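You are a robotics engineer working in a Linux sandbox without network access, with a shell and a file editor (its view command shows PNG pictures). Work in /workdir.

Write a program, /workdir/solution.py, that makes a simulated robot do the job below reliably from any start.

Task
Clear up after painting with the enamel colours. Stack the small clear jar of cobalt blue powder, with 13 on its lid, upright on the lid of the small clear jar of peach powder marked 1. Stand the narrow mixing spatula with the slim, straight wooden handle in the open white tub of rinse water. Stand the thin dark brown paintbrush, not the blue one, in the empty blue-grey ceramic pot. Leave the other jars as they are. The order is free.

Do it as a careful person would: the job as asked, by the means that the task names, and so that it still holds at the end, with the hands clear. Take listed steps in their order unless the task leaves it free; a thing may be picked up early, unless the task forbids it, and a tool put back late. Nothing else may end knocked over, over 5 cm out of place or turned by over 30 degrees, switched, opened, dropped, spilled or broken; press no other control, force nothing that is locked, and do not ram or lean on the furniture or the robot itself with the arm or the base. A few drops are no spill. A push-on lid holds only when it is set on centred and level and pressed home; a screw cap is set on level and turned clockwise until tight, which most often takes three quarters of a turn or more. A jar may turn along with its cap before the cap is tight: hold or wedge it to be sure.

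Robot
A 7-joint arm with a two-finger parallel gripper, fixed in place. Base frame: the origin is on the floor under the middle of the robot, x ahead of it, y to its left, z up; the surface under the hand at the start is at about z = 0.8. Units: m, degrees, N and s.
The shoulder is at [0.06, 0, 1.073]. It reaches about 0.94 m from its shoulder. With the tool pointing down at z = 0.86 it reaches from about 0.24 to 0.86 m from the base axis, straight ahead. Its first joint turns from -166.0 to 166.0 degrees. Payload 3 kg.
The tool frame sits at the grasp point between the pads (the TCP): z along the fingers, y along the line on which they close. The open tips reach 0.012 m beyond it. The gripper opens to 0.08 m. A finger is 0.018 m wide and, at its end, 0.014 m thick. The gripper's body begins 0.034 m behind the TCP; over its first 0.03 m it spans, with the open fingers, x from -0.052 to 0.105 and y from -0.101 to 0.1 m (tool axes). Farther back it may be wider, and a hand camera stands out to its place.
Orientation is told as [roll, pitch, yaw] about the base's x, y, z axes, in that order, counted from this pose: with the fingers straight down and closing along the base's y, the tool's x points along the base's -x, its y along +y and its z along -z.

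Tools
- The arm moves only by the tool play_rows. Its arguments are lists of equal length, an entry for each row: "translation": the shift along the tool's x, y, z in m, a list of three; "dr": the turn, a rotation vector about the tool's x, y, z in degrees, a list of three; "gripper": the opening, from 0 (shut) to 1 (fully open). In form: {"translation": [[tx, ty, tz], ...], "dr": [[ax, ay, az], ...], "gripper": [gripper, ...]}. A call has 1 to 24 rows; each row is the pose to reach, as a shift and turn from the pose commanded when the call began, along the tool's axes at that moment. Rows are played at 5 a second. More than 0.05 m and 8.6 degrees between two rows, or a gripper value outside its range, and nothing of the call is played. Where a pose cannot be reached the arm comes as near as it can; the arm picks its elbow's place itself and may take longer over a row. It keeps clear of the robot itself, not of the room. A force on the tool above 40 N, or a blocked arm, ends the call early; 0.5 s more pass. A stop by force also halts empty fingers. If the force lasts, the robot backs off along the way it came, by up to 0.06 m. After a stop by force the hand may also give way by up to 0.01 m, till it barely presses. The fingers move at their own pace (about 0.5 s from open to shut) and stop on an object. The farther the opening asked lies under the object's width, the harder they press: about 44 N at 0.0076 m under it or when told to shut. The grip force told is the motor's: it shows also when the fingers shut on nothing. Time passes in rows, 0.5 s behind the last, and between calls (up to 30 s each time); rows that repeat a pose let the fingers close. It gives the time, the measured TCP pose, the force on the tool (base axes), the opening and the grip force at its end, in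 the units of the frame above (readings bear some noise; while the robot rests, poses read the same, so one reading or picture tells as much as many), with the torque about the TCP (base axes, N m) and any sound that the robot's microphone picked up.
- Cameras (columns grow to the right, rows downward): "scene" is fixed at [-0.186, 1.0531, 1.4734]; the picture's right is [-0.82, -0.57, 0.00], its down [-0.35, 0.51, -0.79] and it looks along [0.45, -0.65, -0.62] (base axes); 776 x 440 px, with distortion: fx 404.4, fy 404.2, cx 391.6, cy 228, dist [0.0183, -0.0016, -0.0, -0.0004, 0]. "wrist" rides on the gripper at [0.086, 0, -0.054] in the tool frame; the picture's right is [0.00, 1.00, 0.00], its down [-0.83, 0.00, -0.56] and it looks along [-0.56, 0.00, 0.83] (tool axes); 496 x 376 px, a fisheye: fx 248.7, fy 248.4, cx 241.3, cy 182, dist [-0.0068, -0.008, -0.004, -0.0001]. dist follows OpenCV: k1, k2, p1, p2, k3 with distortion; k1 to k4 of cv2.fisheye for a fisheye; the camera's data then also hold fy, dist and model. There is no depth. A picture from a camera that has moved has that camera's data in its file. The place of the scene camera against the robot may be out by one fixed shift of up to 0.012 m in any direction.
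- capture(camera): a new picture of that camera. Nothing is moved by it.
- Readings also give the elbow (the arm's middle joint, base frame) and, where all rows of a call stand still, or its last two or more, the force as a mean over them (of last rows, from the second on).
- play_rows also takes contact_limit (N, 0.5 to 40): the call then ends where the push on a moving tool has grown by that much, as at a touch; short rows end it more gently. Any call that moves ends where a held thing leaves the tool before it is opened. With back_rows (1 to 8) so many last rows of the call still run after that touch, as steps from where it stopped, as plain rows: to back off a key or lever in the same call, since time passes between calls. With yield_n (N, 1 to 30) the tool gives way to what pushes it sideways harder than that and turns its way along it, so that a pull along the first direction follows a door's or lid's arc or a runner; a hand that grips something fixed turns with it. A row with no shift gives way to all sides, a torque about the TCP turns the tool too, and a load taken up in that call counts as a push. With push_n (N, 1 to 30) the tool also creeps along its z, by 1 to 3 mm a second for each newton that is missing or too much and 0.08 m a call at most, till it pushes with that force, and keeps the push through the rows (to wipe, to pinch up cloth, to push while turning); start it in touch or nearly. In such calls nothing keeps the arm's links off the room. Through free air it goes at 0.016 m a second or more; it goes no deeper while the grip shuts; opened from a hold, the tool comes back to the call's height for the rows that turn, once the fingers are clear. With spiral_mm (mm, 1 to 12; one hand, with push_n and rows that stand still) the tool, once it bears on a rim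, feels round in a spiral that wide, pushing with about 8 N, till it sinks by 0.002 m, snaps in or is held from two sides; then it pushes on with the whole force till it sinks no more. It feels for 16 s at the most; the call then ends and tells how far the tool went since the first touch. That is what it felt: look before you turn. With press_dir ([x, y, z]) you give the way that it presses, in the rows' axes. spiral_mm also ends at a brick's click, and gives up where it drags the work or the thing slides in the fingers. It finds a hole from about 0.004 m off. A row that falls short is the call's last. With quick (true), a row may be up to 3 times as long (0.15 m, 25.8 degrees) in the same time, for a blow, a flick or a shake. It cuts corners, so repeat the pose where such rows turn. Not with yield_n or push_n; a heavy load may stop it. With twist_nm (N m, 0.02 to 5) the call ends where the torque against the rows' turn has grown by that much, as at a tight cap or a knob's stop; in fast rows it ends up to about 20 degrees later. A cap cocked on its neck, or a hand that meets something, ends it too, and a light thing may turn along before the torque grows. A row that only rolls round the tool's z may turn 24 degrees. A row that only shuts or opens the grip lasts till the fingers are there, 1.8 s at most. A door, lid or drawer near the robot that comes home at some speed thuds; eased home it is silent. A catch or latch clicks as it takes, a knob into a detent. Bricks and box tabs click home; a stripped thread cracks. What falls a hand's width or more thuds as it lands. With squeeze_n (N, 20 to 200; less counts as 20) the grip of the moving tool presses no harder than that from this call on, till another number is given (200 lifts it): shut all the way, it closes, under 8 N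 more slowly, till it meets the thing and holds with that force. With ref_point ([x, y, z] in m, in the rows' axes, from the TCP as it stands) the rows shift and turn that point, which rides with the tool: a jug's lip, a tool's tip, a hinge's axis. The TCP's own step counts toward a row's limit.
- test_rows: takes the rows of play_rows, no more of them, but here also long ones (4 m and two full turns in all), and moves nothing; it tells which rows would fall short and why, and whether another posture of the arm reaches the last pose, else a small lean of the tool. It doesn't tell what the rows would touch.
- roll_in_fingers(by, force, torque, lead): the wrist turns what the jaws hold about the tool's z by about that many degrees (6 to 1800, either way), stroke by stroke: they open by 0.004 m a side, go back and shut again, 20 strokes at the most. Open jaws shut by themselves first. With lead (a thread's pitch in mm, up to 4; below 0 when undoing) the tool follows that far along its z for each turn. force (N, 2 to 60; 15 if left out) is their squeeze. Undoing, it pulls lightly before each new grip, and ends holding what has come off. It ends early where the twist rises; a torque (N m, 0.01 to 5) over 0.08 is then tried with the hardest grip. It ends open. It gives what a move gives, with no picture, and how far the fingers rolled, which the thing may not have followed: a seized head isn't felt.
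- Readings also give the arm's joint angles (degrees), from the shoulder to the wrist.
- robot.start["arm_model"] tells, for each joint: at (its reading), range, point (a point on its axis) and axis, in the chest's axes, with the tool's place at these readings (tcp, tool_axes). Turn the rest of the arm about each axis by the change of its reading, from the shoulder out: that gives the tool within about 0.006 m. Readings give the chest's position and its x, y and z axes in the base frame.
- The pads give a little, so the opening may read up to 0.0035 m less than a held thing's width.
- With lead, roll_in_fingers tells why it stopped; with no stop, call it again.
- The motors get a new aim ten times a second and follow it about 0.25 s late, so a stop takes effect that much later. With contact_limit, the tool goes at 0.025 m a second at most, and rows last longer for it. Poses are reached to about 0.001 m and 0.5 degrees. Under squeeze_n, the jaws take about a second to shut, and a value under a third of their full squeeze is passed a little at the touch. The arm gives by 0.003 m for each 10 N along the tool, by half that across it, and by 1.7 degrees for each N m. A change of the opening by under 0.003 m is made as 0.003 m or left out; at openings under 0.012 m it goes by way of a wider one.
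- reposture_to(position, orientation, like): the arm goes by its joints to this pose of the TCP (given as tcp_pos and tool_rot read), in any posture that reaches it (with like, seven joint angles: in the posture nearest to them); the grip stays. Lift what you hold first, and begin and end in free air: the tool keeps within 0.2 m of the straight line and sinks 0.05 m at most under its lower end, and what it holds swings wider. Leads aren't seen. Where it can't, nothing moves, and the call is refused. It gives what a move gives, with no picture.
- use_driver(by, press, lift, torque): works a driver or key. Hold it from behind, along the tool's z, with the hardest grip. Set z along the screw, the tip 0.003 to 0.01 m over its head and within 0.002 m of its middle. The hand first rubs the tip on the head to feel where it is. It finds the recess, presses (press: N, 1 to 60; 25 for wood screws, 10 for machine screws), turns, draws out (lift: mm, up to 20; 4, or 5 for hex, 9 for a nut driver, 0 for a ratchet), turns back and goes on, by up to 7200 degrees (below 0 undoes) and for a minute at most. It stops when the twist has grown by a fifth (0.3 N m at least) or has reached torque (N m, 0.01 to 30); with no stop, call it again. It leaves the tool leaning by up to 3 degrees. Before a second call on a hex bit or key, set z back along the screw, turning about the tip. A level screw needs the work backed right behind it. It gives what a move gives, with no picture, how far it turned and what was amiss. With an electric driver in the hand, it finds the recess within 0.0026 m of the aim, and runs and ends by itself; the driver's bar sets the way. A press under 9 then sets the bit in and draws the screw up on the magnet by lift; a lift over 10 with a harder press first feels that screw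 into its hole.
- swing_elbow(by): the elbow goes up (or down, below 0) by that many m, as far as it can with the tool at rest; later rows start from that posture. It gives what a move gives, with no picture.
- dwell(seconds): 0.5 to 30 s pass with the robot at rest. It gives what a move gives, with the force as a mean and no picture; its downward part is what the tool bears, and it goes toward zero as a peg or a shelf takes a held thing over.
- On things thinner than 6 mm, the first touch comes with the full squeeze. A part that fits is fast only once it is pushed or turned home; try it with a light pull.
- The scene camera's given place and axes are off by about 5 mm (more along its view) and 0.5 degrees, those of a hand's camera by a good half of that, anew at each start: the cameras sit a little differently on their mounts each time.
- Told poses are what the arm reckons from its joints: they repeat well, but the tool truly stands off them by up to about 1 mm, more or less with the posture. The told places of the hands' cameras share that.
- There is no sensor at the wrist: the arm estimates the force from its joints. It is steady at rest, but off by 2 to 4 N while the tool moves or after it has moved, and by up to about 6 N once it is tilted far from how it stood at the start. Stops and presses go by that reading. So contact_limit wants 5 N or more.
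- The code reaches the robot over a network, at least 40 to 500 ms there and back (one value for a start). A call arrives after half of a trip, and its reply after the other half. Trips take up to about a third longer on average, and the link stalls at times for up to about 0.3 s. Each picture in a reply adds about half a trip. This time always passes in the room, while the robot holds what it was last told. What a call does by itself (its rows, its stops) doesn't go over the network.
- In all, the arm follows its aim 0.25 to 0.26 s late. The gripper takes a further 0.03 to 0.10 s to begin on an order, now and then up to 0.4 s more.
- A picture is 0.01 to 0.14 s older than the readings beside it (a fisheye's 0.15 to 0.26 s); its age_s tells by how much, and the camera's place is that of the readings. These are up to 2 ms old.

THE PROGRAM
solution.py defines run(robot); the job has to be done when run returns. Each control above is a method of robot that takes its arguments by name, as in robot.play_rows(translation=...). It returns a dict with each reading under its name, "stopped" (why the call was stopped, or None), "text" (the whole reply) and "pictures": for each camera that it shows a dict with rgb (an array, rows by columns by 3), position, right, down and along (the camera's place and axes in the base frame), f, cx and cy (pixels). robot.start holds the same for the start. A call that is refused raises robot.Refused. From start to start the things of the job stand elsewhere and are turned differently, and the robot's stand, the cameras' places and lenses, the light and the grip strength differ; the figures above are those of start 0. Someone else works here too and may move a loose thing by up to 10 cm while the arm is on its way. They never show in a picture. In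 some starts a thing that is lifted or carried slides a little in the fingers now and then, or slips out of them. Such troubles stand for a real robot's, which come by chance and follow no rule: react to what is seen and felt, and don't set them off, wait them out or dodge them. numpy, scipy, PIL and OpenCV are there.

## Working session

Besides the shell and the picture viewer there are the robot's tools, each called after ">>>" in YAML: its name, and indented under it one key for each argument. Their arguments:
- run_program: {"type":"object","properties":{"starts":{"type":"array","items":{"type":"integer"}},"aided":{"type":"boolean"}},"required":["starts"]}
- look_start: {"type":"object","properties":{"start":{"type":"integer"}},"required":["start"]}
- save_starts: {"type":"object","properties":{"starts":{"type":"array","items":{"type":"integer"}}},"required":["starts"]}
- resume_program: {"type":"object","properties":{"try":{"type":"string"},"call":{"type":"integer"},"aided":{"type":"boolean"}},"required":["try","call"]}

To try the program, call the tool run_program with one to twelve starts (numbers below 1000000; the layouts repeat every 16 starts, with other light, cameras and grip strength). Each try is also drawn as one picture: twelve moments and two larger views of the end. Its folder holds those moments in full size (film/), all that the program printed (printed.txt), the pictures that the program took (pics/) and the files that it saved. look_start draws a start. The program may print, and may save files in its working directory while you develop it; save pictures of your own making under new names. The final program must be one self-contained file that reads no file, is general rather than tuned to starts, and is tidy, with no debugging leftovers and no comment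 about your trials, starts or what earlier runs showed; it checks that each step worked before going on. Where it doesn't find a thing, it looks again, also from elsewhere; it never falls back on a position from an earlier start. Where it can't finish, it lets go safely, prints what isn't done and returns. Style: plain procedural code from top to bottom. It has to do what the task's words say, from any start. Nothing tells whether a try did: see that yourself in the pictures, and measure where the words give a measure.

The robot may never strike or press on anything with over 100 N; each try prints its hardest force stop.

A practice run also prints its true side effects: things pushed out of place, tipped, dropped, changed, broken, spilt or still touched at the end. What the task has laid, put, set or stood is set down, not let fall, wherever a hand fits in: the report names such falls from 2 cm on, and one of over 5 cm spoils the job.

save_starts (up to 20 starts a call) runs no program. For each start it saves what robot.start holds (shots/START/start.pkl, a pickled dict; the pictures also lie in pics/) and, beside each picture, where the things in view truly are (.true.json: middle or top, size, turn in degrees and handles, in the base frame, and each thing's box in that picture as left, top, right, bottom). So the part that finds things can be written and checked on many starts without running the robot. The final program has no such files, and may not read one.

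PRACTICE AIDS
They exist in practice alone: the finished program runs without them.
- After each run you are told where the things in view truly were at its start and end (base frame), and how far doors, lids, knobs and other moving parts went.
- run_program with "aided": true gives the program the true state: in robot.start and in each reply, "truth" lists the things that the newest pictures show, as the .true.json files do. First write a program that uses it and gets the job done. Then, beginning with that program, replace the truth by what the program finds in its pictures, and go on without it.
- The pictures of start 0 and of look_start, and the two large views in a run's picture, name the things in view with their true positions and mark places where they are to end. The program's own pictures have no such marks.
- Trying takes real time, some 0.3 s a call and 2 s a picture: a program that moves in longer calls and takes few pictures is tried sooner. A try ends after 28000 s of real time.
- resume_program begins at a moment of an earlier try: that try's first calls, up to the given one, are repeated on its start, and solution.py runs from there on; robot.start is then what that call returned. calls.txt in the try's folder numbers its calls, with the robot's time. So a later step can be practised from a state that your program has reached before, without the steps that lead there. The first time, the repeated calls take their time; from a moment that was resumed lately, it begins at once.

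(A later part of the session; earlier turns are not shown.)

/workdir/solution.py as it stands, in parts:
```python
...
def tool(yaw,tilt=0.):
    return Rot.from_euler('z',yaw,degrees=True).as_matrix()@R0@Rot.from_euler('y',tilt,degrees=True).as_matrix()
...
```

View /workdir/view/b.png

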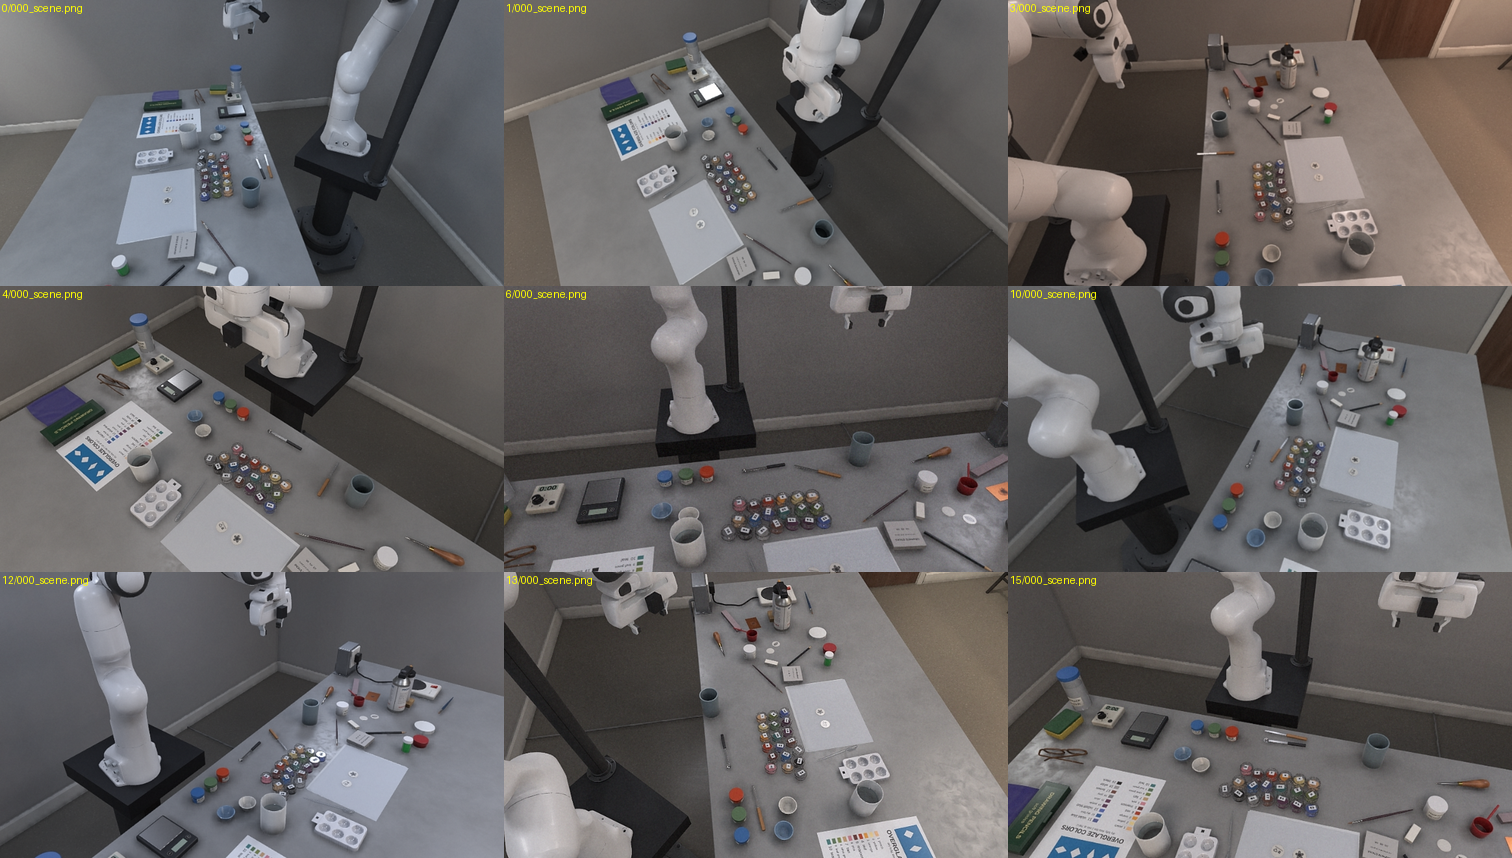

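```bash
cd /workdir; cat > dev/logwrap.py <<'E'


# ---------------- development wrapper ----------------
import builtins, pickle, inspect, traceback, time
_T={}; _LOG=[]; _S={}
_KEY=('cobalt blue powder jar','peach powder jar','mixing spatula','rinse water tub','fine brush','brush pot')
def dbg(*a):
    with open('log.txt','a') as f: builtins.print(*a,file=f)
def print(*a):
    builtins.print(*a); dbg('PRINT',*a)
def _where():
    return '/'.join(f'{f.function}:{f.lineno}' for f in reversed(inspect.stack(0)[2:8]) if f.function not in('run','_run','<module>','call','_where') and 'solution' in f.filename+'solution')
def _note(r,tag):
    s=_S['r']; held=s['finger_gap']<0.042 and s['grasp_force']>10
    for t in r.get('truth') or []:
        n=t['name']
        if n=='jar lid' or 'paper' in n: continue
        R=Rotation.from_euler('xyz',s['tool_rot'],degrees=True).as_matrix()@np.diag([-1,1,-1.]); loc=R.T@(np.array(t['centre'])-s['tcp_pos'])
        if held and n in _KEY[::2] and np.linalg.norm(loc)<0.08:
            dbg('      held',n,np.round(loc*1000,1),'yaw',t.get('yaw'),'tilt',t.get('tilt'),t['foot_top_z'])
        elif n in _T and np.linalg.norm(np.subtract(t['centre'],_T[n]['centre']))>0.0025:
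            dbg('      MOVED',n,_T[n]['centre'],_T[n].get('yaw'),'->',t['centre'],t.get('yaw'),t.get('tilt'))
        _T[n]=t
class _Proxy:
    def __init__(s,robot): s._r=robot; s.start=robot.start; s.Refused=robot.Refused; _S['r']=robot.start; _note(robot.start,'start')
    def __getattr__(s,name):
        def call(**kw):
            tag=_where()
            try: r=getattr(s._r,name)(**kw)
            except s.Refused as e: dbg('REFUSED',name,tag,e); raise
            if 'tcp_pos' in r:
                _S['r']=r
                dbg(f"{r['clock']:6.1f} {name[:5]} {tag[-60:]} p{np.round(r['tcp_pos'],4)} r{np.round(r['tool_rot'],0)} g{r['finger_gap']:.4f}/{r['grasp_force']:.0f} f{np.round(r['force'],0)} q{np.round(r['joint angles'],0)}".replace('. ',' ').replace('  ',' '))
                x=[l for l in r['text'].split('\n') if any(w in l for w in('stopped','reach','sound','heard','short','left'))]
                if r['stopped'] or x: dbg('   !!',r['stopped'],x)
            _note(r,tag)
            if name=='capture':
                dbg(f'   pic {len(_LOG)} {tag[-70:]}')
                _LOG.append(dict(tag=tag,cam=kw['camera'],pic=r['pictures'][kw['camera']],truth=r.get('truth'),known=dict(_T),state={k:v for k,v in _S['r'].items() if k not in('pictures','truth')}))
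            return r
        return call
_run=run
def run(robot):
    t0=time.process_time()
    try: _run(_Proxy(robot))
    except Exception: builtins.print(traceback.format_exc()); dbg(traceback.format_exc())
    finally:
        pickle.dump(_LOG,open('log.pkl','wb'))
        for n in _KEY: dbg('END',_T.get(n))
        dbg('cpu',time.process_time()-t0)
E
cat > dev/exp1.py <<'E'
import itertools
from types import SimpleNamespace
import cv2
import numpy as np
from scipy.spatial.transform import Rotation

UP = np.array([0.0, 0.0, 1.0])
TOOL_DOWN = np.diag([-1.0, 1.0, -1.0])
SHOULDER = np.array([0.06, 0.0, 1.073])
TABLE = 0.8
CRUISE = 0.94
HIGH = 1.05
CAMERA_AT = np.array([0.086, 0.0, -0.0543])
CAMERA_AXES = np.array([[0, 1, 0], [-0.8268, 0, -0.5625], [-0.5625, 0, 0.8268]]).T
HAND_BOXES = [((-0.020, 0.020), (-0.101, 0.101), (-0.050, -0.034)),
              ((-0.026, 0.026), (-0.103, 0.103), (-0.080, -0.050)),
              ((-0.031, 0.031), (-0.103, 0.103), (-0.125, -0.080)),
              ((-0.052, -0.028), (-0.018, 0.018), (-0.080, -0.042)),
              ((0.074, 0.110), (-0.014, 0.014), (-0.083, -0.047)),
              ((-0.010, 0.010), (-0.045, 0.045), (-0.034, -0.010))]
HAND = np.vstack([list(itertools.product(*[np.linspace(a, b, int((b - a) / 0.015) + 2) for a, b in box])) for box in HAND_BOXES])

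TUB = SimpleNamespace(name='rinse water tub', radius=0.034, top=0.888, floor=0.802)
POT = SimpleNamespace(name='brush pot', radius=0.030, top=0.885, floor=0.805)
SPATULA = SimpleNamespace(name='mixing spatula', length=0.135, width=0.010, grips=(0.117, 0.125, 0.110, 0.103), holder=TUB, flip=0)
BRUSH = SimpleNamespace(name='fine brush', length=0.182, width=0.006, grips=(0.126, 0.136, 0.116, 0.146, 0.106), holder=POT, flip=180)


def heading(angle):
    return np.array([np.cos(np.radians(angle)), np.sin(np.radians(angle)), 0.0])
def bearing(vector):
    return np.degrees(np.arctan2(vector[1], vector[0]))
def azimuth(point):
    return bearing(point[:3] - SHOULDER)
def at_height(point, z):
    return np.r_[point[:2], z, point[3:]]
def axes_of(yaw, tilt):
    return Rotation.from_euler('ZY', [yaw, tilt], degrees=True).as_matrix() @ TOOL_DOWN
def make_pose(point, yaw, tilt):
    ahead = azimuth(point)
    return np.r_[point, ahead + (yaw - ahead + 135) % 360 - 135, tilt]
def reachable(pose):
    along = axes_of(*pose[3:])[:, 2]
    flange = pose[:3] - 0.207 * along - SHOULDER
    return np.hypot(flange @ along, np.linalg.norm(np.cross(flange, along)) - 0.088) < 0.70
def within_reach(pose):
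    while not reachable(pose):
        pose = pose - np.r_[0.01 * heading(azimuth(pose)), 0, 0]
    return pose
def clearance(job, pose, ignore=None):
    points = pose[:3] + HAND @ axes_of(*pose[3:]).T
    room = 0.05
    for name, (top, radius) in job.tall.items():
        if name == ignore: continue
        beside = np.linalg.norm(points[:, :2] - top[:2], axis=1) - radius
        room = min(room, np.maximum(beside, points[:, 2] - top[2]).min())
    return room

def take_reading(job, reply):
    job.axes = Rotation.from_euler('xyz', reply['tool_rot'], degrees=True).as_matrix() @ TOOL_DOWN
    point = np.array(reply['tcp_pos'])
    guess = azimuth(point) - reply['joint angles'][6]
    yaw = guess + (bearing(job.axes[:, 1]) - 90 - guess + 180) % 360 - 180
    job.pose = np.r_[point, yaw, np.degrees(np.arctan2(job.axes[2, 0], -job.axes[2, 2]))]
    job.gap = reply['finger_gap']

def move(job, goal, opening=None, pace=0.03, **limits):
    start = job.pose
    way = np.r_[goal, start[len(goal):]] - start
    job.opening = job.opening if opening is None else opening
    count = int(max(np.linalg.norm(way[:3]) / pace, np.linalg.norm(way[3:]) / 7)) + 1
    poses = [start + way * (i + 1) / count for i in range(count)]
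    for first in range(0, count, 23):
        rows = poses[first:first + 23]
        rows.append(rows[-1])
        reply = job.robot.play_rows(
            translation=[(job.axes.T @ (row - job.pose)[:3]).tolist() for row in rows],
            dr=[Rotation.from_matrix(job.axes.T @ axes_of(*row[3:])).as_rotvec(degrees=True).tolist() for row in rows],
            gripper=[job.opening / 0.08] * len(rows), **limits)
        take_reading(job, reply)
        if reply['stopped'] or np.linalg.norm((job.pose - rows[-1])[:3]) > 0.004:
            return False
    return True

def rise(job, z):
    if job.pose[2] < min(z, CRUISE):
        move(job, at_height(job.pose, min(z, CRUISE)))
    if job.pose[2] < z - 0.005:
        move(job, within_reach(at_height(job.pose, z)))

def travel(job, pose):
    rise(job, HIGH)
    above = within_reach(at_height(pose, max(pose[2], HIGH)))
    ahead = azimuth(above)
    orientation = Rotation.from_matrix(axes_of(*pose[3:]) @ TOOL_DOWN).as_euler('xyz', degrees=True)
    posture = [ahead, 25, 0, 85, 0, 70, np.clip(ahead - pose[3], -200, 110)]
    try:
        take_reading(job, job.robot.reposture_to(position=above[:3].tolist(), orientation=orientation.tolist(), like=[float(a) for a in posture]))
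    except job.robot.Refused:
        return False
    return move(job, pose)

def look(job, tag=''):
    job.robot.capture(camera='wrist'); _LOG[-1]['tag']=tag

def view_pose(target, distance, turn):
    yaw = azimuth(target) + turn
    for tilt in range(20, -41, -5):
        axes = axes_of(yaw, tilt)
        pose = make_pose(target - axes @ (distance * CAMERA_AXES[:, 2] + CAMERA_AT), yaw, tilt)
        pose[2] = max(pose[2], 0.9)
        if reachable(pose):
            break
    return within_reach(pose)

def inspect_(job, target, distance, tag, turns=(-30, 30)):
    for i, turn in enumerate(turns):
        pose = view_pose(target, distance, turn)
        while clearance(job, pose) < 0.02: pose[2] += 0.01
        (move if i else travel)(job, pose)
        look(job, tag)

def truth_stick(kind):
    t = _T[kind.name]; yaw = t['yaw'] + kind.flip
    return np.array(t['centre']) + heading(yaw) * kind.length / 2, yaw

def plan_grip(job, kind, tip, yaw):
    plans = []
    for (rank, reach), skew, tilt in itertools.product(enumerate(kind.grips), range(-40, 41, 8), (15, 25)):
        point = tip - reach * heading(yaw); point[2] = tip[2] + 0.012
        pose = make_pose(point, yaw + 180 + skew, tilt)
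        cost = 0.2 * rank + abs(skew) / 8 + (tilt > 15) * 1.5 + 1000 * max(0.010 - clearance(job, pose), 0) + 100 * (not reachable(at_height(pose, pose[2] + 0.05)))
        plans.append((cost, reach, skew, pose))
    cost, reach, skew, pose = min(plans, key=lambda plan: plan[0])
    dbg('PLAN', cost, reach, skew, pose, clearance(job, pose))
    return pose, reach, 0.016 + kind.width + 0.022 * np.tan(np.radians(abs(skew)))

def stand(job, kind):
    n = kind.name; h = kind.holder
    top = at_height(np.array(_T[h.name]['centre']), h.top)
    inspect_(job, top, 0.2, h.name)
    tip, yaw = truth_stick(kind)
    inspect_(job, np.array(_T[n]['centre']), 0.24, n + ' far')
    first = True
    for _ in range(4):
        tip, yaw = truth_stick(kind)
        pose, reach, opening = plan_grip(job, kind, tip, yaw)
        (travel if first else move)(job, within_reach(at_height(pose, CRUISE))); first = False
        look(job, n + ' hover')
        move(job, at_height(pose, pose[2] + 0.04), opening, pace=0.02); look(job, n + ' low')
        if np.linalg.norm(truth_stick(kind)[0] - tip) < 0.003: break
        rise(job, CRUISE)
    move(job, at_height(pose, pose[2] + 0.006), pace=0.005, contact_limit=8)
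    move(job, at_height(pose, pose[2] - 0.004), pace=0.0015, contact_limit=6)
    move(job, job.pose[:3] + 0.0005 * UP); look(job, n + ' around')
    move(job, job.pose, 0, squeeze_n=200); move(job, job.pose); look(job, n + ' shut')
    grip_tilt = job.pose[4]
    tip = job.axes.T @ (at_height(job.pose[:3] - reach * heading(job.pose[3]), tip[2]) - job.pose[:3])
    move(job, job.pose[:3] + 0.025 * UP, pace=0.008); look(job, n + ' lifted')
    if job.gap < 0.002: move(job, job.pose, 0.08); return False
    move(job, within_reach(at_height(job.pose, CRUISE)), pace=0.02); look(job, n + ' lifted2')
    if job.gap < 0.002: move(job, job.pose, 0.08); return False
    yaw = azimuth(top); tilt = grip_tilt - 75; out = heading(yaw)
    def tip_at(point, tilt): return make_pose(point - axes_of(yaw, tilt) @ tip, yaw, tilt)
    move(job, make_pose(at_height(top - 0.07 * out, 1.0), yaw, 0), pace=0.025); look(job, n + ' carried')
    if job.gap < 0.002: move(job, job.pose, 0.08); return False
    move(job, tip_at(top + 0.03 * UP - 0.05 * out, tilt), pace=0.02); look(job, n + ' before')
    top = at_height(np.array(_T[h.name]['centre']), h.top)
    move(job, tip_at(top + 0.02 * UP - 0.003 * out, tilt), pace=0.02); look(job, n + ' over')
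    if job.gap < 0.002: move(job, job.pose, 0.08); return False
    move(job, tip_at(top - 0.025 * UP - 0.006 * out, tilt), pace=0.005, contact_limit=6); look(job, n + ' in')
    move(job, tip_at(at_height(top, h.floor + 0.02) - 0.012 * out, tilt), pace=0.005, contact_limit=6)
    move(job, tip_at(at_height(top, h.floor - 0.012) - 0.012 * out, tilt), pace=0.002, contact_limit=6); look(job, n + ' bottom')
    dbg('TIP', job.pose[:3] + job.axes @ tip - at_height(top, h.floor))
    move(job, job.pose[:3] + 0.001 * UP)
    move(job, job.pose, 0.04); look(job, n + ' open')
    move(job, job.pose[:3] - 0.05 * job.axes[:, 2] + 0.02 * UP, pace=0.02); look(job, n + ' back')
    move(job, np.r_[at_height(job.pose[:3], HIGH), yaw, -20], 0.08)
    job.tall[n] = (at_height(top, h.floor + 0.9 * kind.length), 0.06)
    inspect_(job, top, 0.26, n + ' done')
    return True

def stack(job):
    J = 'cobalt blue powder jar'; P = 'peach powder jar'
    mid = at_height((np.array(_T[J]['centre']) + _T[P]['centre']) / 2, 0.82)
    inspect_(job, mid, 0.2, 'jars far')
    inspect_(job, at_height(np.array(_T[P]['centre']), 0.82), 0.14, '1')
    inspect_(job, at_height(np.array(_T[J]['centre']), 0.82), 0.14, '13')
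    away = _T[J]['yaw'] + 136.5
    for i in range(3):
        c = np.array(_T[J]['centre'])
        poses = [make_pose(at_height(c + 0.0025 * heading(away), 0.8155), away + a, 0) for a in (0, 180)]
        pose = max(poses, key=lambda p: min(clearance(job, p), 0.02) - 1e-5 * abs(p[3] - azimuth(p) - 45))
        dbg('JARPLAN', pose, clearance(job, pose))
        (move if i else travel)(job, at_height(pose, 0.91)); look(job, '13 hover')
        move(job, at_height(pose, 0.845), 0.048, pace=0.02); look(job, '13 low')
        if np.linalg.norm(np.array(_T[J]['centre']) - c) < 0.002: break
        rise(job, 0.91)
    move(job, pose, pace=0.004, contact_limit=6)
    move(job, job.pose, 0, squeeze_n=25); move(job, job.pose); move(job, job.pose); look(job, '13 shut')
    held = job.axes.T @ (at_height(c, 0.8) - job.pose[:3]); held[1] = 0
    move(job, job.pose[:3] + 0.028 * UP, pace=0.006); look(job, '13 lifted')
    if job.gap < 0.03: move(job, job.pose, 0.08); return False
    lid = at_height(np.array(_T[P]['centre']), 0.82)
    poses = [make_pose(lid - axes_of(job.pose[3] + a, 0) @ held, job.pose[3] + a, 0) for a in range(-180, 180, 5)]
    pose = max(poses, key=lambda p: min(clearance(job, p), 0.02) - 2e-5 * abs(p[3] - job.pose[3]))
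    over = at_height(pose, pose[2] + 0.008)
    path = min(clearance(job, job.pose + (over - job.pose) * f) for f in np.linspace(0, 1, 20))
    dbg('PUTPLAN', pose, clearance(job, pose), path)
    if path < min(0.01, clearance(job, pose) - 0.001):
        move(job, at_height(job.pose, 0.865), pace=0.008); move(job, at_height(pose, 0.865), pace=0.012); look(job, '13 high')
    move(job, over, pace=0.01); look(job, '13 over')
    if job.gap < 0.03: move(job, job.pose, 0.08); return False
    move(job, at_height(pose, pose[2] - 0.006), pace=0.0015, contact_limit=6); look(job, '13 down')
    move(job, job.pose, 0.044); move(job, job.pose[:3] - 0.002 * UP, pace=0.001, contact_limit=6); move(job, job.pose, 0.054); look(job, '13 open')
    move(job, job.pose[:3] + 0.03 * UP, pace=0.006); look(job, '13 up')
    move(job, job.pose[:3] + 0.04 * UP, 0.08)
    job.tall['stack'] = (at_height(lid, 0.84), 0.019)
    inspect_(job, at_height(lid, 0.84), 0.14, 'stack')
    return True

def run(robot):
    job = SimpleNamespace(robot=robot, opening=0.08, tall={})
    take_reading(job, robot.start)
    scene = robot.start['pictures']['scene']
    aim = azimuth(scene['position'] + scene['along'] * (TABLE - scene['position'][2]) / scene['along'][2])
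    aim = np.clip(aim, -45, 45) 
    aims = aim + np.arange(-60, 61, 15)
    for i, a in enumerate(aims):
        radius, z, tilt = (0.47, 1.12, 20) if i % 2 else (0.60, 1.10, 0)
        travel(job, make_pose(at_height(SHOULDER + radius * heading(a), z), a, tilt)); look(job, 'survey')
    for h in (TUB, POT): job.tall[h.name] = (at_height(np.array(_T[h.name]['centre']), h.top), h.radius)
    for step in (lambda: stand(job, SPATULA), lambda: stack(job), lambda: stand(job, BRUSH)):
        for attempt in range(3):
            if step(): break
            dbg('FAILED'); rise(job, CRUISE); look(job, 'lost'); job.robot.capture(camera='scene')
E
cat dev/exp1.py dev/logwrap.py > solution.py; python - <<'E'
import sys; sys.path.insert(0,'/workdir'); sys.path.insert(0,'/workdir/dev')
import solution as s, kin, numpy as np
print(np.abs(s.axes_of(33,17)-kin.tool(33,17)).max(), len(s.HAND))
E
```

```text
1.1102230246251565e-16 1098
```

>>> run_program:
  starts: [32,38,42]
  aided: true

```text
start 32: the program ran to its end; ended at 259 s after 224 calls; force stops 0; side effects: none; picture: runs/007_start32/film.png
truly, at the start (base frame, m): cobalt blue powder jar middle [0.282, 0.653, 0.809], turned -45.0 degrees; jar lid middle [0.231, 0.594, 0.815], turned -45.0 degrees; mixing spatula middle [0.191, 0.4, 0.804], turned -47.0 degrees; rinse water tub middle [0.535, 0.469, 0.844], turned -35.0 degrees; fine brush middle [0.141, 0.757, 0.803], turned -18.0 degrees; brush pot middle [0.147, 0.58, 0.842], turned -42.0 degrees; powder spoon middle [0.211, 0.425, 0.803], turned -41.0 degrees; jar lid middle [0.257, 0.565, 0.815], turned -45.0 degrees; jar lid middle [0.284, 0.537, 0.815], turned -45.0 degrees; yellow powder jar middle [0.257, 0.565, 0.809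], turned -45.0 degrees; orange powder jar middle [0.284, 0.537, 0.809], turned -45.0 degrees; jar lid middle [0.312, 0.51, 0.815], turned -45.0 degrees; red paint pot lid middle [0.336, 0.322, 0.827], turned -45.0 degrees; red powder jar middle [0.312, 0.51, 0.809], turned -45.0 degrees; jar lid middle [0.258, 0.621, 0.815], turned -45.0 degrees; jar lid middle [0.285, 0.592, 0.815], turned -45.0 degrees
truly, at the end (base frame, m): cobalt blue powder jar middle [0.231, 0.594, 0.829], turned -85.0 degrees; jar lid middle [0.231, 0.594, 0.815], turned -45.0 degrees; mixing spatula middle [0.191, 0.4, 0.804], turned -48.0 degrees; rinse water tub middle [0.535, 0.469, 0.844], turned -35.0 degrees; fine brush middle [0.151, 0.601, 0.883], turned 77.0 degrees; brush pot middle [0.147, 0.58, 0.842], turned -42.0 degrees; jar lid middle [0.231, 0.594, 0.834], turned -85.0 degrees; jar lid middle [0.257, 0.565, 0.815], turned -45.0 degrees; jar lid middle [0.258, 0.621, 0.815], turned -45.0 degrees; jar lid middle [0.285, 0.592, 0.815], turned -45.0 degrees; olive green powder jar middle [0.258, 0.621, 0.809], turned -45.0 degrees; jar lid middle [0.284, 0.537, 0.815], turned -45.0 degrees; leaf green powder jar middle [0.285, 0.592, 0.809], turned -45.0 degrees; powder spoon middle [0.206, 0.421, 0.803], turned -39.0 degrees; jar lid middle [0.307, 0.624, 0.815], turned -45.0 degrees; jar lid middle [0.315, 0.56, 0.815], turned -45.0 degrees
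truly, parts that move: timer dial turns from 0 (shut) to 300 (open) degrees: 0 at the start, 0 to 0 on the way, 0 at the end; timer start key slides from 0 (shut) to 2 (open) mm: -0 at the start, -0 to -0 on the way, -0 at the end; scale power key slides from 0 (shut) to 2 (open) mm: -0 at the start, -0 to -0 on the way, -0 at the end; scale tare key slides from 0 (shut) to 2 (open) mm: -0 at the start, -0 to -0 on the way, -0 at the end

start 38: the program ran to its end; ended at 242 s after 180 calls; force stops 0; side effects: none; picture: runs/007_start38/film.png
truly, at the start (base frame, m): cobalt blue powder jar middle [0.611, 0.312, 0.809], turned -90.0 degrees; jar lid middle [0.533, 0.307, 0.815], turned -90.0 degrees; mixing spatula middle [0.437, 0.349, 0.804], turned -119.0 degrees; rinse water tub middle [0.646, -0.007, 0.844], turned -6.0 degrees; fine brush middle [0.585, 0.486, 0.803], turned -63.0 degrees; brush pot middle [0.408, 0.483, 0.842], turned -4.0 degrees; powder spoon middle [0.4, 0.201, 0.803], turned -86.0 degrees; jar lid middle [0.531, 0.267, 0.815], turned -90.0 degrees; jar lid middle [0.531, 0.228, 0.815], turned -90.0 degrees; jar lid middle [0.531, 0.19, 0.815], turned -90.0 degrees; yellow powder jar middle [0.531, 0.267, 0.809], turned -90.0 degrees; peach powder jar middle [0.533, 0.307, 0.809], turned -90.0 degrees; jar lid middle [0.57, 0.268, 0.815], turned -90.0 degrees; jar lid middle [0.569, 0.223, 0.815], turned -90.0 degrees; jar lid middle [0.571, 0.306, 0.815], turned -90.0 degrees; jar lid middle [0.541, 0.153, 0.815], turned -90.0 degrees
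truly, at the end (base frame, m): cobalt blue powder jar middle [0.533, 0.308, 0.829], turned -90.0 degrees; jar lid middle [0.533, 0.307, 0.815], turned -90.0 degrees; mixing spatula middle [0.653, -0.007, 0.858], turned 179.0 degrees; rinse water tub middle [0.646, -0.007, 0.844], turned -6.0 degrees; fine brush middle [0.42, 0.501, 0.883], turned 54.0 degrees; brush pot middle [0.408, 0.483, 0.842], turned -4.0 degrees; clear flux jar lid middle [0.54, 0.615, 0.839], turned -90.0 degrees; clear flux jar middle [0.54, 0.615, 0.821], turned -90.0 degrees; jar lid middle [0.533, 0.308, 0.834], turned -90.0 degrees; peach powder jar middle [0.533, 0.307, 0.809], turned -90.0 degrees; eraser middle [0.615, 0.562, 0.805], turned -28.0 degrees; jar lid middle [0.571, 0.306, 0.815], turned -90.0 degrees; jar lid middle [0.531, 0.267, 0.815], turned -90.0 degrees; olive green powder jar middle [0.571, 0.306, 0.809], turned -90.0 degrees; steel burnisher middle [0.432, 0.699, 0.808], turned -80.0 degrees; yellow powder jar middle [0.531, 0.267, 0.809], turned -90.0 degrees
truly, parts that move: scale power key slides from 0 (shut) to 2 (open) mm: -0 at the start, -0 to -0 on the way, -0 at the end; scale tare key slides from 0 (shut) to 2 (open) mm: -0 at the start, -0 to -0 on the way, -0 at the end; timer start key slides from 0 (shut) to 2 (open) mm: -0 at the start, -0 to -0 on the way, -0 at the end; timer dial turns from 0 (shut) to 300 (open) degrees: 0 at the start, 0 to 0 on the way, 0 at the end; pencil tin lid turns from 0 (shut) to 110 (open) degrees: -0 at the start, -0 to -0 on the way, -0 at the end

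start 42: the program ran to its end; ended at 232 s after 183 calls; force stops 0; side effects: none; picture: runs/007_start42/film.png
truly, at the start (base frame, m): cobalt blue powder jar middle [0.247, 0.688, 0.809], turned -45.0 degrees; jar lid middle [0.195, 0.629, 0.815], turned -45.0 degrees; mixing spatula middle [0.194, 0.557, 0.804], turned 126.0 degrees; rinse water tub middle [0.516, 0.492, 0.844], turned -103.0 degrees; fine brush middle [0.105, 0.793, 0.803], turned -18.0 degrees; brush pot middle [0.087, 0.667, 0.842], turned 137.0 degrees; powder spoon middle [0.176, 0.46, 0.803], turned -41.0 degrees
truly, at the end (base frame, m): cobalt blue powder jar middle [0.194, 0.63, 0.829], turned -20.0 degrees; jar lid middle [0.195, 0.629, 0.815], turned -45.0 degrees; mixing spatula middle [0.522, 0.496, 0.858], turned -135.0 degrees; rinse water tub middle [0.516, 0.492, 0.844], turned -103.0 degrees; fine brush middle [0.086, 0.689, 0.883], turned 88.0 degrees; brush pot middle [0.087, 0.667, 0.842], turned 137.0 degrees; jar lid middle [0.194, 0.63, 0.834], turned -20.0 degrees; jar lid middle [0.223, 0.656, 0.815], turned -45.0 degrees; peach powder jar middle [0.195, 0.629, 0.809], turned -45.0 degrees; jar lid middle [0.222, 0.6, 0.815], turned -45.0 degrees; olive green powder jar middle [0.223, 0.656, 0.809], turned -45.0 degrees; jar lid middle [0.249, 0.628, 0.815], turned -45.0 degrees; yellow powder jar middle [0.222, 0.6, 0.809], turned -45.0 degrees; jar lid middle [0.272, 0.659, 0.815], turned -45.0 degrees; clear flux jar lid middle [-0.018, 0.852, 0.839], turned -45.0 degrees; jar lid middle [0.249, 0.572, 0.815], turned -45.0 degrees
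truly, parts that move: timer dial turns from 0 (shut) to 300 (open) degrees: 0 at the start, 0 to 0 on the way, 0 at the end; timer start key slides from 0 (shut) to 2 (open) mm: -0 at the start, -0 to -0 on the way, -0 at the end; scale power key slides from 0 (shut) to 2 (open) mm: -0 at the start, -0 to -0 on the way, -0 at the end; scale tare key slides from 0 (shut) to 2 (open) mm: -0 at the start, -0 to -0 on the way, -0 at the end
```

```bash
cd /workdir; cut -c1-200 runs/007_start32/log.txt | grep -v "pic " | sed -n 1,95p; grep -h "PLAN\|TIP\|MOVED\|FAILED\|REFUSED" runs/007_start{38,42}/log.txt
```

```text
  3.8 repos _run_module_as_main:203/_run_code:88/travel:98 p[ 0.6399 -0.1543 1.1  ] r[ 0  0 -15.] g0.0799/0 f[ 1 -0 1.] q[-14  8 -1 104  0 68 -0.]
  5.5 play_ _run_code:88/travel:101/move:76 p[ 0.6389 -0.1566 1.1003] r[ 0  0 -15.] g0.0799/0 f[ 2 -0 1.] q[-14  8 -1 104  0 68 -0.]
  7.8 repos _run_module_as_main:203/_run_code:88/travel:98 p[ 0.53  -0.0012 1.1197] r[ 0 20 -0.] g0.0799/0 f[-1 1 2.] q[ -6 -3  6 112  0 91 -0.]
  9.5 play_ _run_code:88/travel:101/move:76 p[5.2970e-01 1.1000e-03 1.1208e+00] r[ 0 20 -0.] g0.0799/0 f[-1 -0 2.] q[ -6 -3  6 112  0 91 -0.]
 11.0 repos _run_module_as_main:203/_run_code:88/travel:98 p[0.6399 0.1554 1.0998] r[-0 0 15.] g0.0799/0 f[ 1 -1 0.] q[ 14  8  2 104 -0 68  0.]
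 12.0 play_ _run_code:88/travel:101/move:76 p[0.6392 0.1549 1.1002] r[ 0 0 15.] g0.0799/0 f[1 0 1.] q[ 14  8  2 104 -0 68  0.]
 13.5 repos _run_module_as_main:203/_run_code:88/travel:98 p[0.4667 0.235 1.12 ] r[ 0 20 30.] g0.0799/0 f[ 0 -0 1.] q[ 21 -3  9 112  0 91 -0.]
 14.5 play_ _run_code:88/travel:101/move:76 p[0.4674 0.2346 1.1196] r[-0 20 30.] g0.0799/0 f[1 0 1.] q[ 21 -2  9 111  0 91 -0.]
 16.3 repos _run_module_as_main:203/_run_code:88/travel:98 p[0.4839 0.4246 1.0997] r[ 0 0 45.] g0.0799/0 f[ 1 -1 0.] q[ 48  8 -3 104  0 68 -0.]
 17.3 play_ _run_code:88/travel:101/move:76 p[0.4846 0.4236 1.1001] r[ 0 -0 45.] g0.0799/0 f[ 2 -0 0.] q[ 48  8 -3 104  0 68 -0.]
 18.9 repos _run_module_as_main:203/_run_code:88/travel:98 p[0.2947 0.4073 1.12 ] r[-0 20 60.] g0.0799/0 f[2 0 0.] q[ 54 -3  6 112  0 91  0.]
 19.9 play_ _run_code:88/travel:101/move:76 p[0.2951 0.4074 1.1198] r[ 0 20 60.] g0.0799/0 f[ 1 -0 1.] q[ 54 -2  6 111  0 91 -0.]
 21.6 repos _run_module_as_main:203/_run_code:88/travel:98 p[0.2146 0.5799 1.1001] r[ 0 0 75.] g0.0799/0 f[ 2 -0 0.] q[ 78  8 -3 104  1 68 -1.]
 22.6 play_ _run_code:88/travel:101/move:76 p[0.2159 0.5787 1.0998] r[-0 -0 75.] g0.0799/0 f[ 1 -0 0.] q[ 78  8 -3 105  0 67  0.]
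 24.1 repos _run_module_as_main:203/_run_code:88/travel:98 p[0.0596 0.47  1.1205] r[ 0 20 90.] g0.0799/0 f[ 2 0 -1.] q[ 84 -3  6 112  0 91 -0.]
 25.1 play_ _run_code:88/travel:101/move:76 p[0.0604 0.47  1.1198] r[-0 20 90.] g0.0799/0 f[ 3 -1 -0.] q[ 84 -2  6 112 -0 91 -0.]
 26.7 repos _run_module_as_main:203/_run_code:88/travel:98 p[-0.0954 0.5798 1.1003] r[ -0  0 105.] g0.0799/0 f[ 2 -0 1.] q[101  8  4 104 -1 68  1.]
 27.7 play_ _run_code:88/travel:101/move:76 p[-0.0955 0.5794 1.0996] r[ 0 -0 105.] g0.0799/0 f[0 0 1.] q[101  8  4 104 -1 68  0.]
 30.7 repos <lambda>:233/stand:141/inspect_:120/travel:98 p[0.548 0.4721 1.0497] r[ 0 20 15.] g0.0799/0 f[1 0 1.] q[35 40 11 61 3 97 29.]
 31.9 play_ <lambda>:233/stand:141/inspect_:120/travel:101/move:76 p[0.5471 0.4725 1.0014] r[ 0 20 15.] g0.0799/0 f[ 0 -0 2.] q[35 40 10 68 3 90 28.]
 34.7 play_ <lambda>:233/stand:141/inspect_:120/move:76 p[0.5389 0.4816 1.0015] r[-0 20 74.] g0.0799/0 f[ 2 0 -0.] q[ 38 41 15 67 -18 92 -21.]
 36.1 play_ lambda>:233/stand:143/inspect_:120/travel:92/rise:89/move:76 p[0.5385 0.4817 1.0501] r[-0 20 74.] g0.0799/0 f[1 0 0.] q[ 39 40 15 61 -18 98 -22.]
 38.8 repos <lambda>:233/stand:143/inspect_:120/travel:98 p[0.1932 0.4021 1.0498] r[-0 20 42.] g0.0799/0 f[ 2 1 -0.] q[ 59 -9  8 130 10 78 22.]
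 40.4 play_ <lambda>:233/stand:143/inspect_:120/travel:101/move:76 p[0.194 0.4022 0.9568] r[ 0 20 42.] g0.0799/0 f[1 2 2.] q[ 59 -2  9 136 10 64 20.]
 43.2 play_ <lambda>:233/stand:143/inspect_:120/move:76 p[0.1893 0.4035 0.9555] r[ 0 20 102.] g0.0799/0 f[ 2 -1 0.] q[ 62 -2 14 136 -9 64 -21.]
PLAN 0.0 0.117 0 [  0.15724108   0.43620201   0.816      133.          15.        ] 0.025726195933920643
 44.9 play_ <lambda>:233/stand:148/travel:92/rise:89/move:76 p[0.1897 0.403 1.0504] r[ 0 20 102.] g0.0799/0 f[ 2 0 -1.] q[ 61 -10 14 130 -7 77 -24.]
 46.5 repos <lambda>:233/stand:148/travel:98 p[0.1569 0.4364 1.0494] r[ 0 15 133.] g0.0799/0 f[ 2 -1 -1.] q[ 89 -10 -7 132 -14 68 -44.]
 48.1 play_ <lambda>:233/stand:148/travel:101/move:76 p[0.1574 0.4364 0.9404] r[ 0 15 133.] g0.0799/0 f[ 2 -1 -0.] q[ 87 -1 -6 139 -15 52 -42.]
 50.0 play_ <lambda>:233/stand:150/move:76 p[0.1576 0.4364 0.856 ] r[ -0 15 133.] g0.0255/0 f[3 1 0.] q[ 85 10 -5 141 -18 39 -38.]
 52.4 play_ <lambda>:233/stand:153/move:76 p[0.1569 0.4361 0.8218] r[ 0 15 133.] g0.0255/0 f[ 3 -1 -0.] q[ 88 15 -8 140 -17 35 -38.]
 53.8 play_ <lambda>:233/stand:154/move:76 p[0.1568 0.4367 0.8203] r[ 0 15 133.] g0.0255/0 f[ 2 -1 1.] q[ 88 16 -8 140 -17 35 -38.]
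   !! stopped in row 4: the force on the tool changed by as much as was asked; the commanded pose now lies on the row's line, as far along as the tool got ["stopped in row 4: the force on the tool cha
 54.8 play_ <lambda>:233/stand:155/move:76 p[0.1568 0.4367 0.8203] r[ 0 15 133.] g0.0255/0 f[ 2 -1 0.] q[ 88 16 -8 140 -17 35 -38.]
 56.0 play_ <lambda>:233/stand:156/move:76 p[0.1571 0.4365 0.8212] r[ 0 14 133.] g0.0000/33 f[ 2 -1 2.] q[ 88 15 -8 141 -17 34 -38.]
      held mixing spatula [44.6  0.7 29.3] yaw -47.0 tilt 0 [0.8, 0.808]
      MOVED powder spoon [0.211, 0.425, 0.803] -41.0 -> [0.208, 0.423, 0.803] -40.0 0
 57.0 play_ <lambda>:233/stand:156/move:76 p[0.1571 0.4365 0.8212] r[ 0 14 133.] g0.0000/32 f[ 2 -1 2.] q[ 88 15 -8 141 -17 34 -38.]
      held mixing spatula [44.6  0.8 29.3] yaw -47.0 tilt 0 [0.8, 0.808]
      held mixing spatula [44.6  0.8 29.3] yaw -47.0 tilt 0 [0.8, 0.808]
 58.7 play_ <lambda>:233/stand:159/move:76 p[0.1571 0.4361 0.8454] r[ 0 15 133.] g0.0000/33 f[ 2 -1 -1.] q[ 88 12 -8 141 -16 38 -39.]
      held mixing spatula [38.2  0.3 52.7] yaw -47.0 tilt 0 [0.8, 0.808]
      held mixing spatula [38.2  0.3 52.7] yaw -47.0 tilt 0 [0.8, 0.808]
 59.9 play_ <lambda>:233/stand:160/move:76 p[0.1567 0.4357 0.8452] r[ -0 15 133.] g0.0799/0 f[ 2 -1 -2.] q[ 88 12 -8 141 -17 37 -38.]
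FAILED
 61.5 play_ _run_code:88/rise:87/move:76 p[0.157 0.436 0.9401] r[ 0 15 133.] g0.0799/0 f[ 2 0 -2.] q[ 87 -1 -6 140 -15 52 -42.]
 63.4 play_ lambda>:233/stand:141/inspect_:120/travel:92/rise:89/move:76 p[0.1565 0.4362 1.0504] r[ 0 15 133.] g0.0799/0 f[ 1 0 -0.] q[ 86 -11 -4 132 -13 68 -45.]
 66.2 repos <lambda>:233/stand:141/inspect_:120/travel:98 p[0.5479 0.4722 1.0499] r[ 0 20 14.] g0.0799/0 f[-1 1 0.] q[35 40 10 61 3 97 29.]
 67.4 play_ <lambda>:233/stand:141/inspect_:120/travel:101/move:76 p[0.5472 0.4721 1.0013] r[ 0 20 15.] g0.0799/0 f[-1 1 2.] q[35 40 10 68 3 89 28.]
 70.1 play_ <lambda>:233/stand:141/inspect_:120/move:76 p[0.5385 0.4821 1.0016] r[-0 20 75.] g0.0799/0 f[ 1 -0 0.] q[ 38 41 15 67 -18 92 -21.]
 71.5 play_ lambda>:233/stand:143/inspect_:120/travel:92/rise:89/move:76 p[0.5388 0.4816 1.05 ] r[-0 20 75.] g0.0799/0 f[ 1 1 -0.] q[ 39 41 15 61 -18 98 -22.]
 74.2 repos <lambda>:233/stand:143/inspect_:120/travel:98 p[0.1931 0.401 1.05 ] r[-0 20 42.] g0.0799/0 f[1 1 1.] q[ 58 -10  9 130 10 78 22.]
 75.8 play_ <lambda>:233/stand:143/inspect_:120/travel:101/move:76 p[0.193 0.4014 0.9562] r[ 0 20 42.] g0.0799/0 f[0 1 1.] q[ 58 -2 10 137 10 63 20.]
 78.6 play_ <lambda>:233/stand:143/inspect_:120/move:76 p[0.1907 0.402 0.9557] r[ 0 20 102.] g0.0799/0 f[ 2 -1 -1.] q[ 60 -2 15 137 -9 64 -21.]
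PLAN 0.0 0.117 0 [  0.15724108   0.43520201   0.816      133.          15.        ] 0.02648876441245173
 80.3 play_ <lambda>:233/stand:148/travel:92/rise:89/move:76 p[0.1905 0.4016 1.0509] r[ -0 20 102.] g0.0799/0 f[ 2 -0 -0.] q[ 60 -10 15 130 -7 77 -24.]
 81.9 repos <lambda>:233/stand:148/travel:98 p[0.1573 0.4357 1.05 ] r[ 0 15 133.] g0.0799/0 f[ 3 -0 -0.] q[ 89 -11 -7 132 -14 68 -45.]
 83.5 play_ <lambda>:233/stand:148/travel:101/move:76 p[0.1572 0.4346 0.9397] r[ -0 15 133.] g0.0799/0 f[1 0 0.] q[ 87 -1 -6 140 -15 52 -41.]
 85.4 play_ <lambda>:233/stand:150/move:76 p[0.1581 0.4355 0.856 ] r[ 0 15 133.] g0.0263/0 f[2 0 0.] q[ 86 10 -6 141 -17 40 -39.]
 87.8 play_ <lambda>:233/stand:153/move:76 p[0.1573 0.4355 0.8223] r[ -0 15 133.] g0.0263/0 f[ 2 -0 1.] q[ 89 15 -9 141 -18 34 -37.]
 89.4 play_ <lambda>:233/stand:154/move:76 p[0.1573 0.4358 0.8201] r[ -0 15 133.] g0.0263/0 f[ 2 0 -0.] q[ 89 16 -9 141 -18 34 -37.]
   !! stopped in row 5: the force on the tool changed by as much as was asked; the commanded pose now lies on the row's line, as far along as the tool got ["stopped in row 5: the force on the tool cha
 90.4 play_ <lambda>:233/stand:155/move:76 p[0.1571 0.4352 0.8206] r[ 0 15 133.] g0.0263/0 f[ 3 -0 -1.] q[ 88 16 -8 141 -17 34 -38.]
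 91.5 play_ <lambda>:233/stand:156/move:76 p[0.1571 0.4352 0.8206] r[ 0 15 133.] g0.0085/42 f[ 3 -0 -2.] q[ 88 16 -8 141 -17 34 -38.]
      held mixing spatula [42.9  0.5 28.7] yaw -47.0 tilt 0 [0.8, 0.808]
 92.5 play_ <lambda>:233/stand:156/move:76 p[0.1571 0.4353 0.8207] r[ 0 15 133.] g0.0085/42 f[ 3 -0 -2.] q[ 88 16 -8 141 -17 34 -38.]
      held mixing spatula [43.   0.6 28.8] yaw -47.0 tilt 0 [0.8, 0.808]
      held mixing spatula [43.   0.6 28.8] yaw -47.0 tilt 0 [0.8, 0.808]
 93.4 play_ <lambda>:233/stand:159/move:76 p[0.1574 0.4348 0.8297] r[ -0 15 133.] g0.0000/30 f[ 3 -1 -2.] q[ 88 14 -8 141 -18 35 -38.]
   !! stopped in row 2: the held thing left the tool; the commanded pose is now the measured one ['stopped in row 2: the held thing left the tool; the commanded pose is now the measured one']
      held mixing spatula [40.1 -2.2 37.3] yaw -47.0 tilt 0 [0.8, 0.808]
      held mixing spatula [40.1 -2.2 37.3] yaw -47.0 tilt 0 [0.8, 0.808]
 94.6 play_ <lambda>:233/stand:160/move:76 p[0.1573 0.4345 0.8299] r[ 0 15 133.] g0.0799/0 f[ 2 -1 -0.] q[ 88 14 -8 141 -17 36 -38.]
FAILED
 96.2 play_ _run_code:88/rise:87/move:76 p[0.1572 0.4344 0.9403] r[ -0 15 133.] g0.0799/0 f[ 3 -0 -0.] q[ 87 -1 -6 140 -15 52 -41.]
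 98.1 play_ lambda>:233/stand:141/inspect_:120/travel:92/rise:89/move:76 p[0.1574 0.4342 1.0497] r[ 0 15 133.] g0.0799/0 f[ 3 -1 -1.] q[ 86 -11 -4 133 -13 68 -45.]
 100.9 repos <lambda>:233/stand:141/inspect_:120/travel:98 p[0.5476 0.4721 1.05 ] r[-0 20 14.] g0.0799/0 f[-0 -0 1.] q[35 40 11 62 3 97 29.]
 102.1 play_ <lambda>:233/stand:141/inspect_:120/travel:101/move:76 p[0.5472 0.4725 1.0012] r[-0 20 15.] g0.0799/0 f[-0 -1 1.] q[34 41 11 68 2 90 29.]
 104.9 play_ <lambda>:233/stand:141/inspect_:120/move:76 p[0.539 0.4817 1.0017] r[ 0 20 75.] g0.0799/0 f[ 2 -1 -1.] q[ 38 41 16 67 -18 91 -21.]
 106.2 play_ lambda>:233/stand:143/inspect_:120/travel:92/rise:89/move:76 p[0.539 0.4819 1.0505] r[ 0 20 75.] g0.0799/0 f[ 2 0 -0.] q[ 38 40 16 61 -18 98 -22.]
 108.9 repos <lambda>:233/stand:143/inspect_:120/travel:98 p[0.1938 0.4036 1.05 ] r[-0 20 42.] g0.0799/0 f[1 0 1.] q[ 59 -9  8 130 10 78 22.]
 110.5 play_ <lambda>:233/stand:143/inspect_:120/travel:101/move:76 p[0.1955 0.4032 0.9559] r[ 0 20 42.] g0.0799/0 f[0 0 1.] q[ 58 -2 10 136 10 63 20.]
 113.3 play_ <lambda>:233/stand:143/inspect_:120/move:76 p[0.1907 0.4042 0.9561] r[ 0 20 102.] g0.0799/0 f[ 2 -0 -1.] q[ 61 -2 14 136 -9 64 -21.]
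PLAN 0.0 0.117 0 [  0.15824108   0.43720201   0.816      133.          15.        ] 0.025636562967299825
 115.1 play_ <lambda>:233/stand:148/travel:92/rise:89/move:76 p[0.1906 0.4036 1.0504] r[ 0 20 102.] g0.0799/0 f[ 2 0 -1.] q[ 61 -9 15 130 -7 77 -24.]
 116.6 repos <lambda>:233/stand:148/travel:98 p[0.1583 0.4371 1.0498] r[ 0 15 133.] g0.0799/0 f[ 1 -1 -0.] q[ 89 -10 -7 132 -14 68 -45.]
 118.2 play_ <lambda>:233/stand:148/travel:101/move:76 p[0.158 0.4377 0.9401] r[ 0 15 133.] g0.0799/0 f[ 2 -0 0.] q[ 87 -0 -6 139 -15 52 -42.]
 120.2 play_ <lambda>:233/stand:150/move:76 p[0.1588 0.4374 0.8562] r[ -0 15 133.] g0.0259/0 f[ 3 -1 0.] q[ 85 10 -5 141 -18 39 -38.]
 122.5 play_ <lambda>:233/stand:153/move:76 p[0.1584 0.4371 0.8223] r[ 0 15 133.] g0.0259/0 f[ 3 -1 1.] q[ 88 15 -8 140 -17 35 -38.]
 123.9 play_ <lambda>:233/stand:154/move:76 p[0.1587 0.4375 0.8205] r[ 0 15 133.] g0.0259/0 f[ 3 -0 -1.] q[ 88 16 -8 140 -18 35 -38.]
   !! stopped in row 4: the force on the tool changed by as much as was asked; the commanded pose now lies on the row's line, as far along as the tool got ["stopped in row 4: the force on the tool cha
 124.9 play_ <lambda>:233/stand:155/move:76 p[0.1578 0.437 0.8205] r[ 0 15 133.] g0.0259/0 f[ 3 0 -1.] q[ 88 16 -8 140 -18 35 -38.]
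 126.6 play_ <lambda>:233/stand:156/move:76 p[0.1577 0.4369 0.8205] r[ -0 15 133.] g0.0085/41 f[ 3 0 -2.] q[ 88 16 -8 140 -18 34 -37.]
      held mixing spatula [44.3  0.3 29.1] yaw -47.0 tilt 0 [0.8, 0.808]
 127.6 play_ <lambda>:233/stand:156/move:76 p[0.1578 0.4369 0.8204] r[ 0 15 133.] g0.0085/43 f[ 3 -1 -1.] q[ 88 16 -8 140 -18 35 -38.]
PLAN 2.964337826005817 0.103 16 [ 0.45421074  0.380049    0.816      77.         15.        ] 0.009635662173994183
TIP [-1.21921697e-02  2.28002119e-05  9.53690693e-05]
      MOVED mixing spatula [0.651, -0.007, 0.868] 179.0 -> [0.653, -0.007, 0.858] 179.0 56
JARPLAN [ 0.61272089  0.31381344  0.8155     46.5         0.        ] 0.05
PUTPLAN [ 0.53425658  0.30832423  0.83620975 46.5015708   0.        ] 0.05 0.05
PLAN 0.0 0.126 0 [  0.60088967   0.45481477   0.815      -63.          15.        ] 0.043679040299966346
TIP [-0.00728648 -0.01067448 -0.00161581]
      MOVED fine brush [0.414, 0.492, 0.894] 53.0 -> [0.42, 0.501, 0.883] 54.0 60
PLAN 0.0 0.117 0 [  0.22309537   0.51695366   0.816      -54.          15.        ] 0.05
TIP [-0.00452103 -0.0053173   0.0620657 ]
      MOVED mixing spatula [0.529, 0.506, 0.928] -131.0 -> [0.522, 0.496, 0.858] -135.0 55
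JARPLAN [ 0.24693456  0.69049914  0.8155     91.5         0.        ] 0.027499203863701117
PUTPLAN [  0.19388738   0.63126113   0.83539622 116.20017453   0.        ] 0.023660525343869886 0.0024129938285831695
PLAN 1.6 0.146 8 [  0.15730811   0.77600407   0.815      -10.          15.        ] 0.011577354652250668
TIP [-0.00099043 -0.01042028  0.03019869]
      MOVED fine brush [0.087, 0.68, 0.924] 88.0 -> [0.086, 0.689, 0.883] 88.0 60
```

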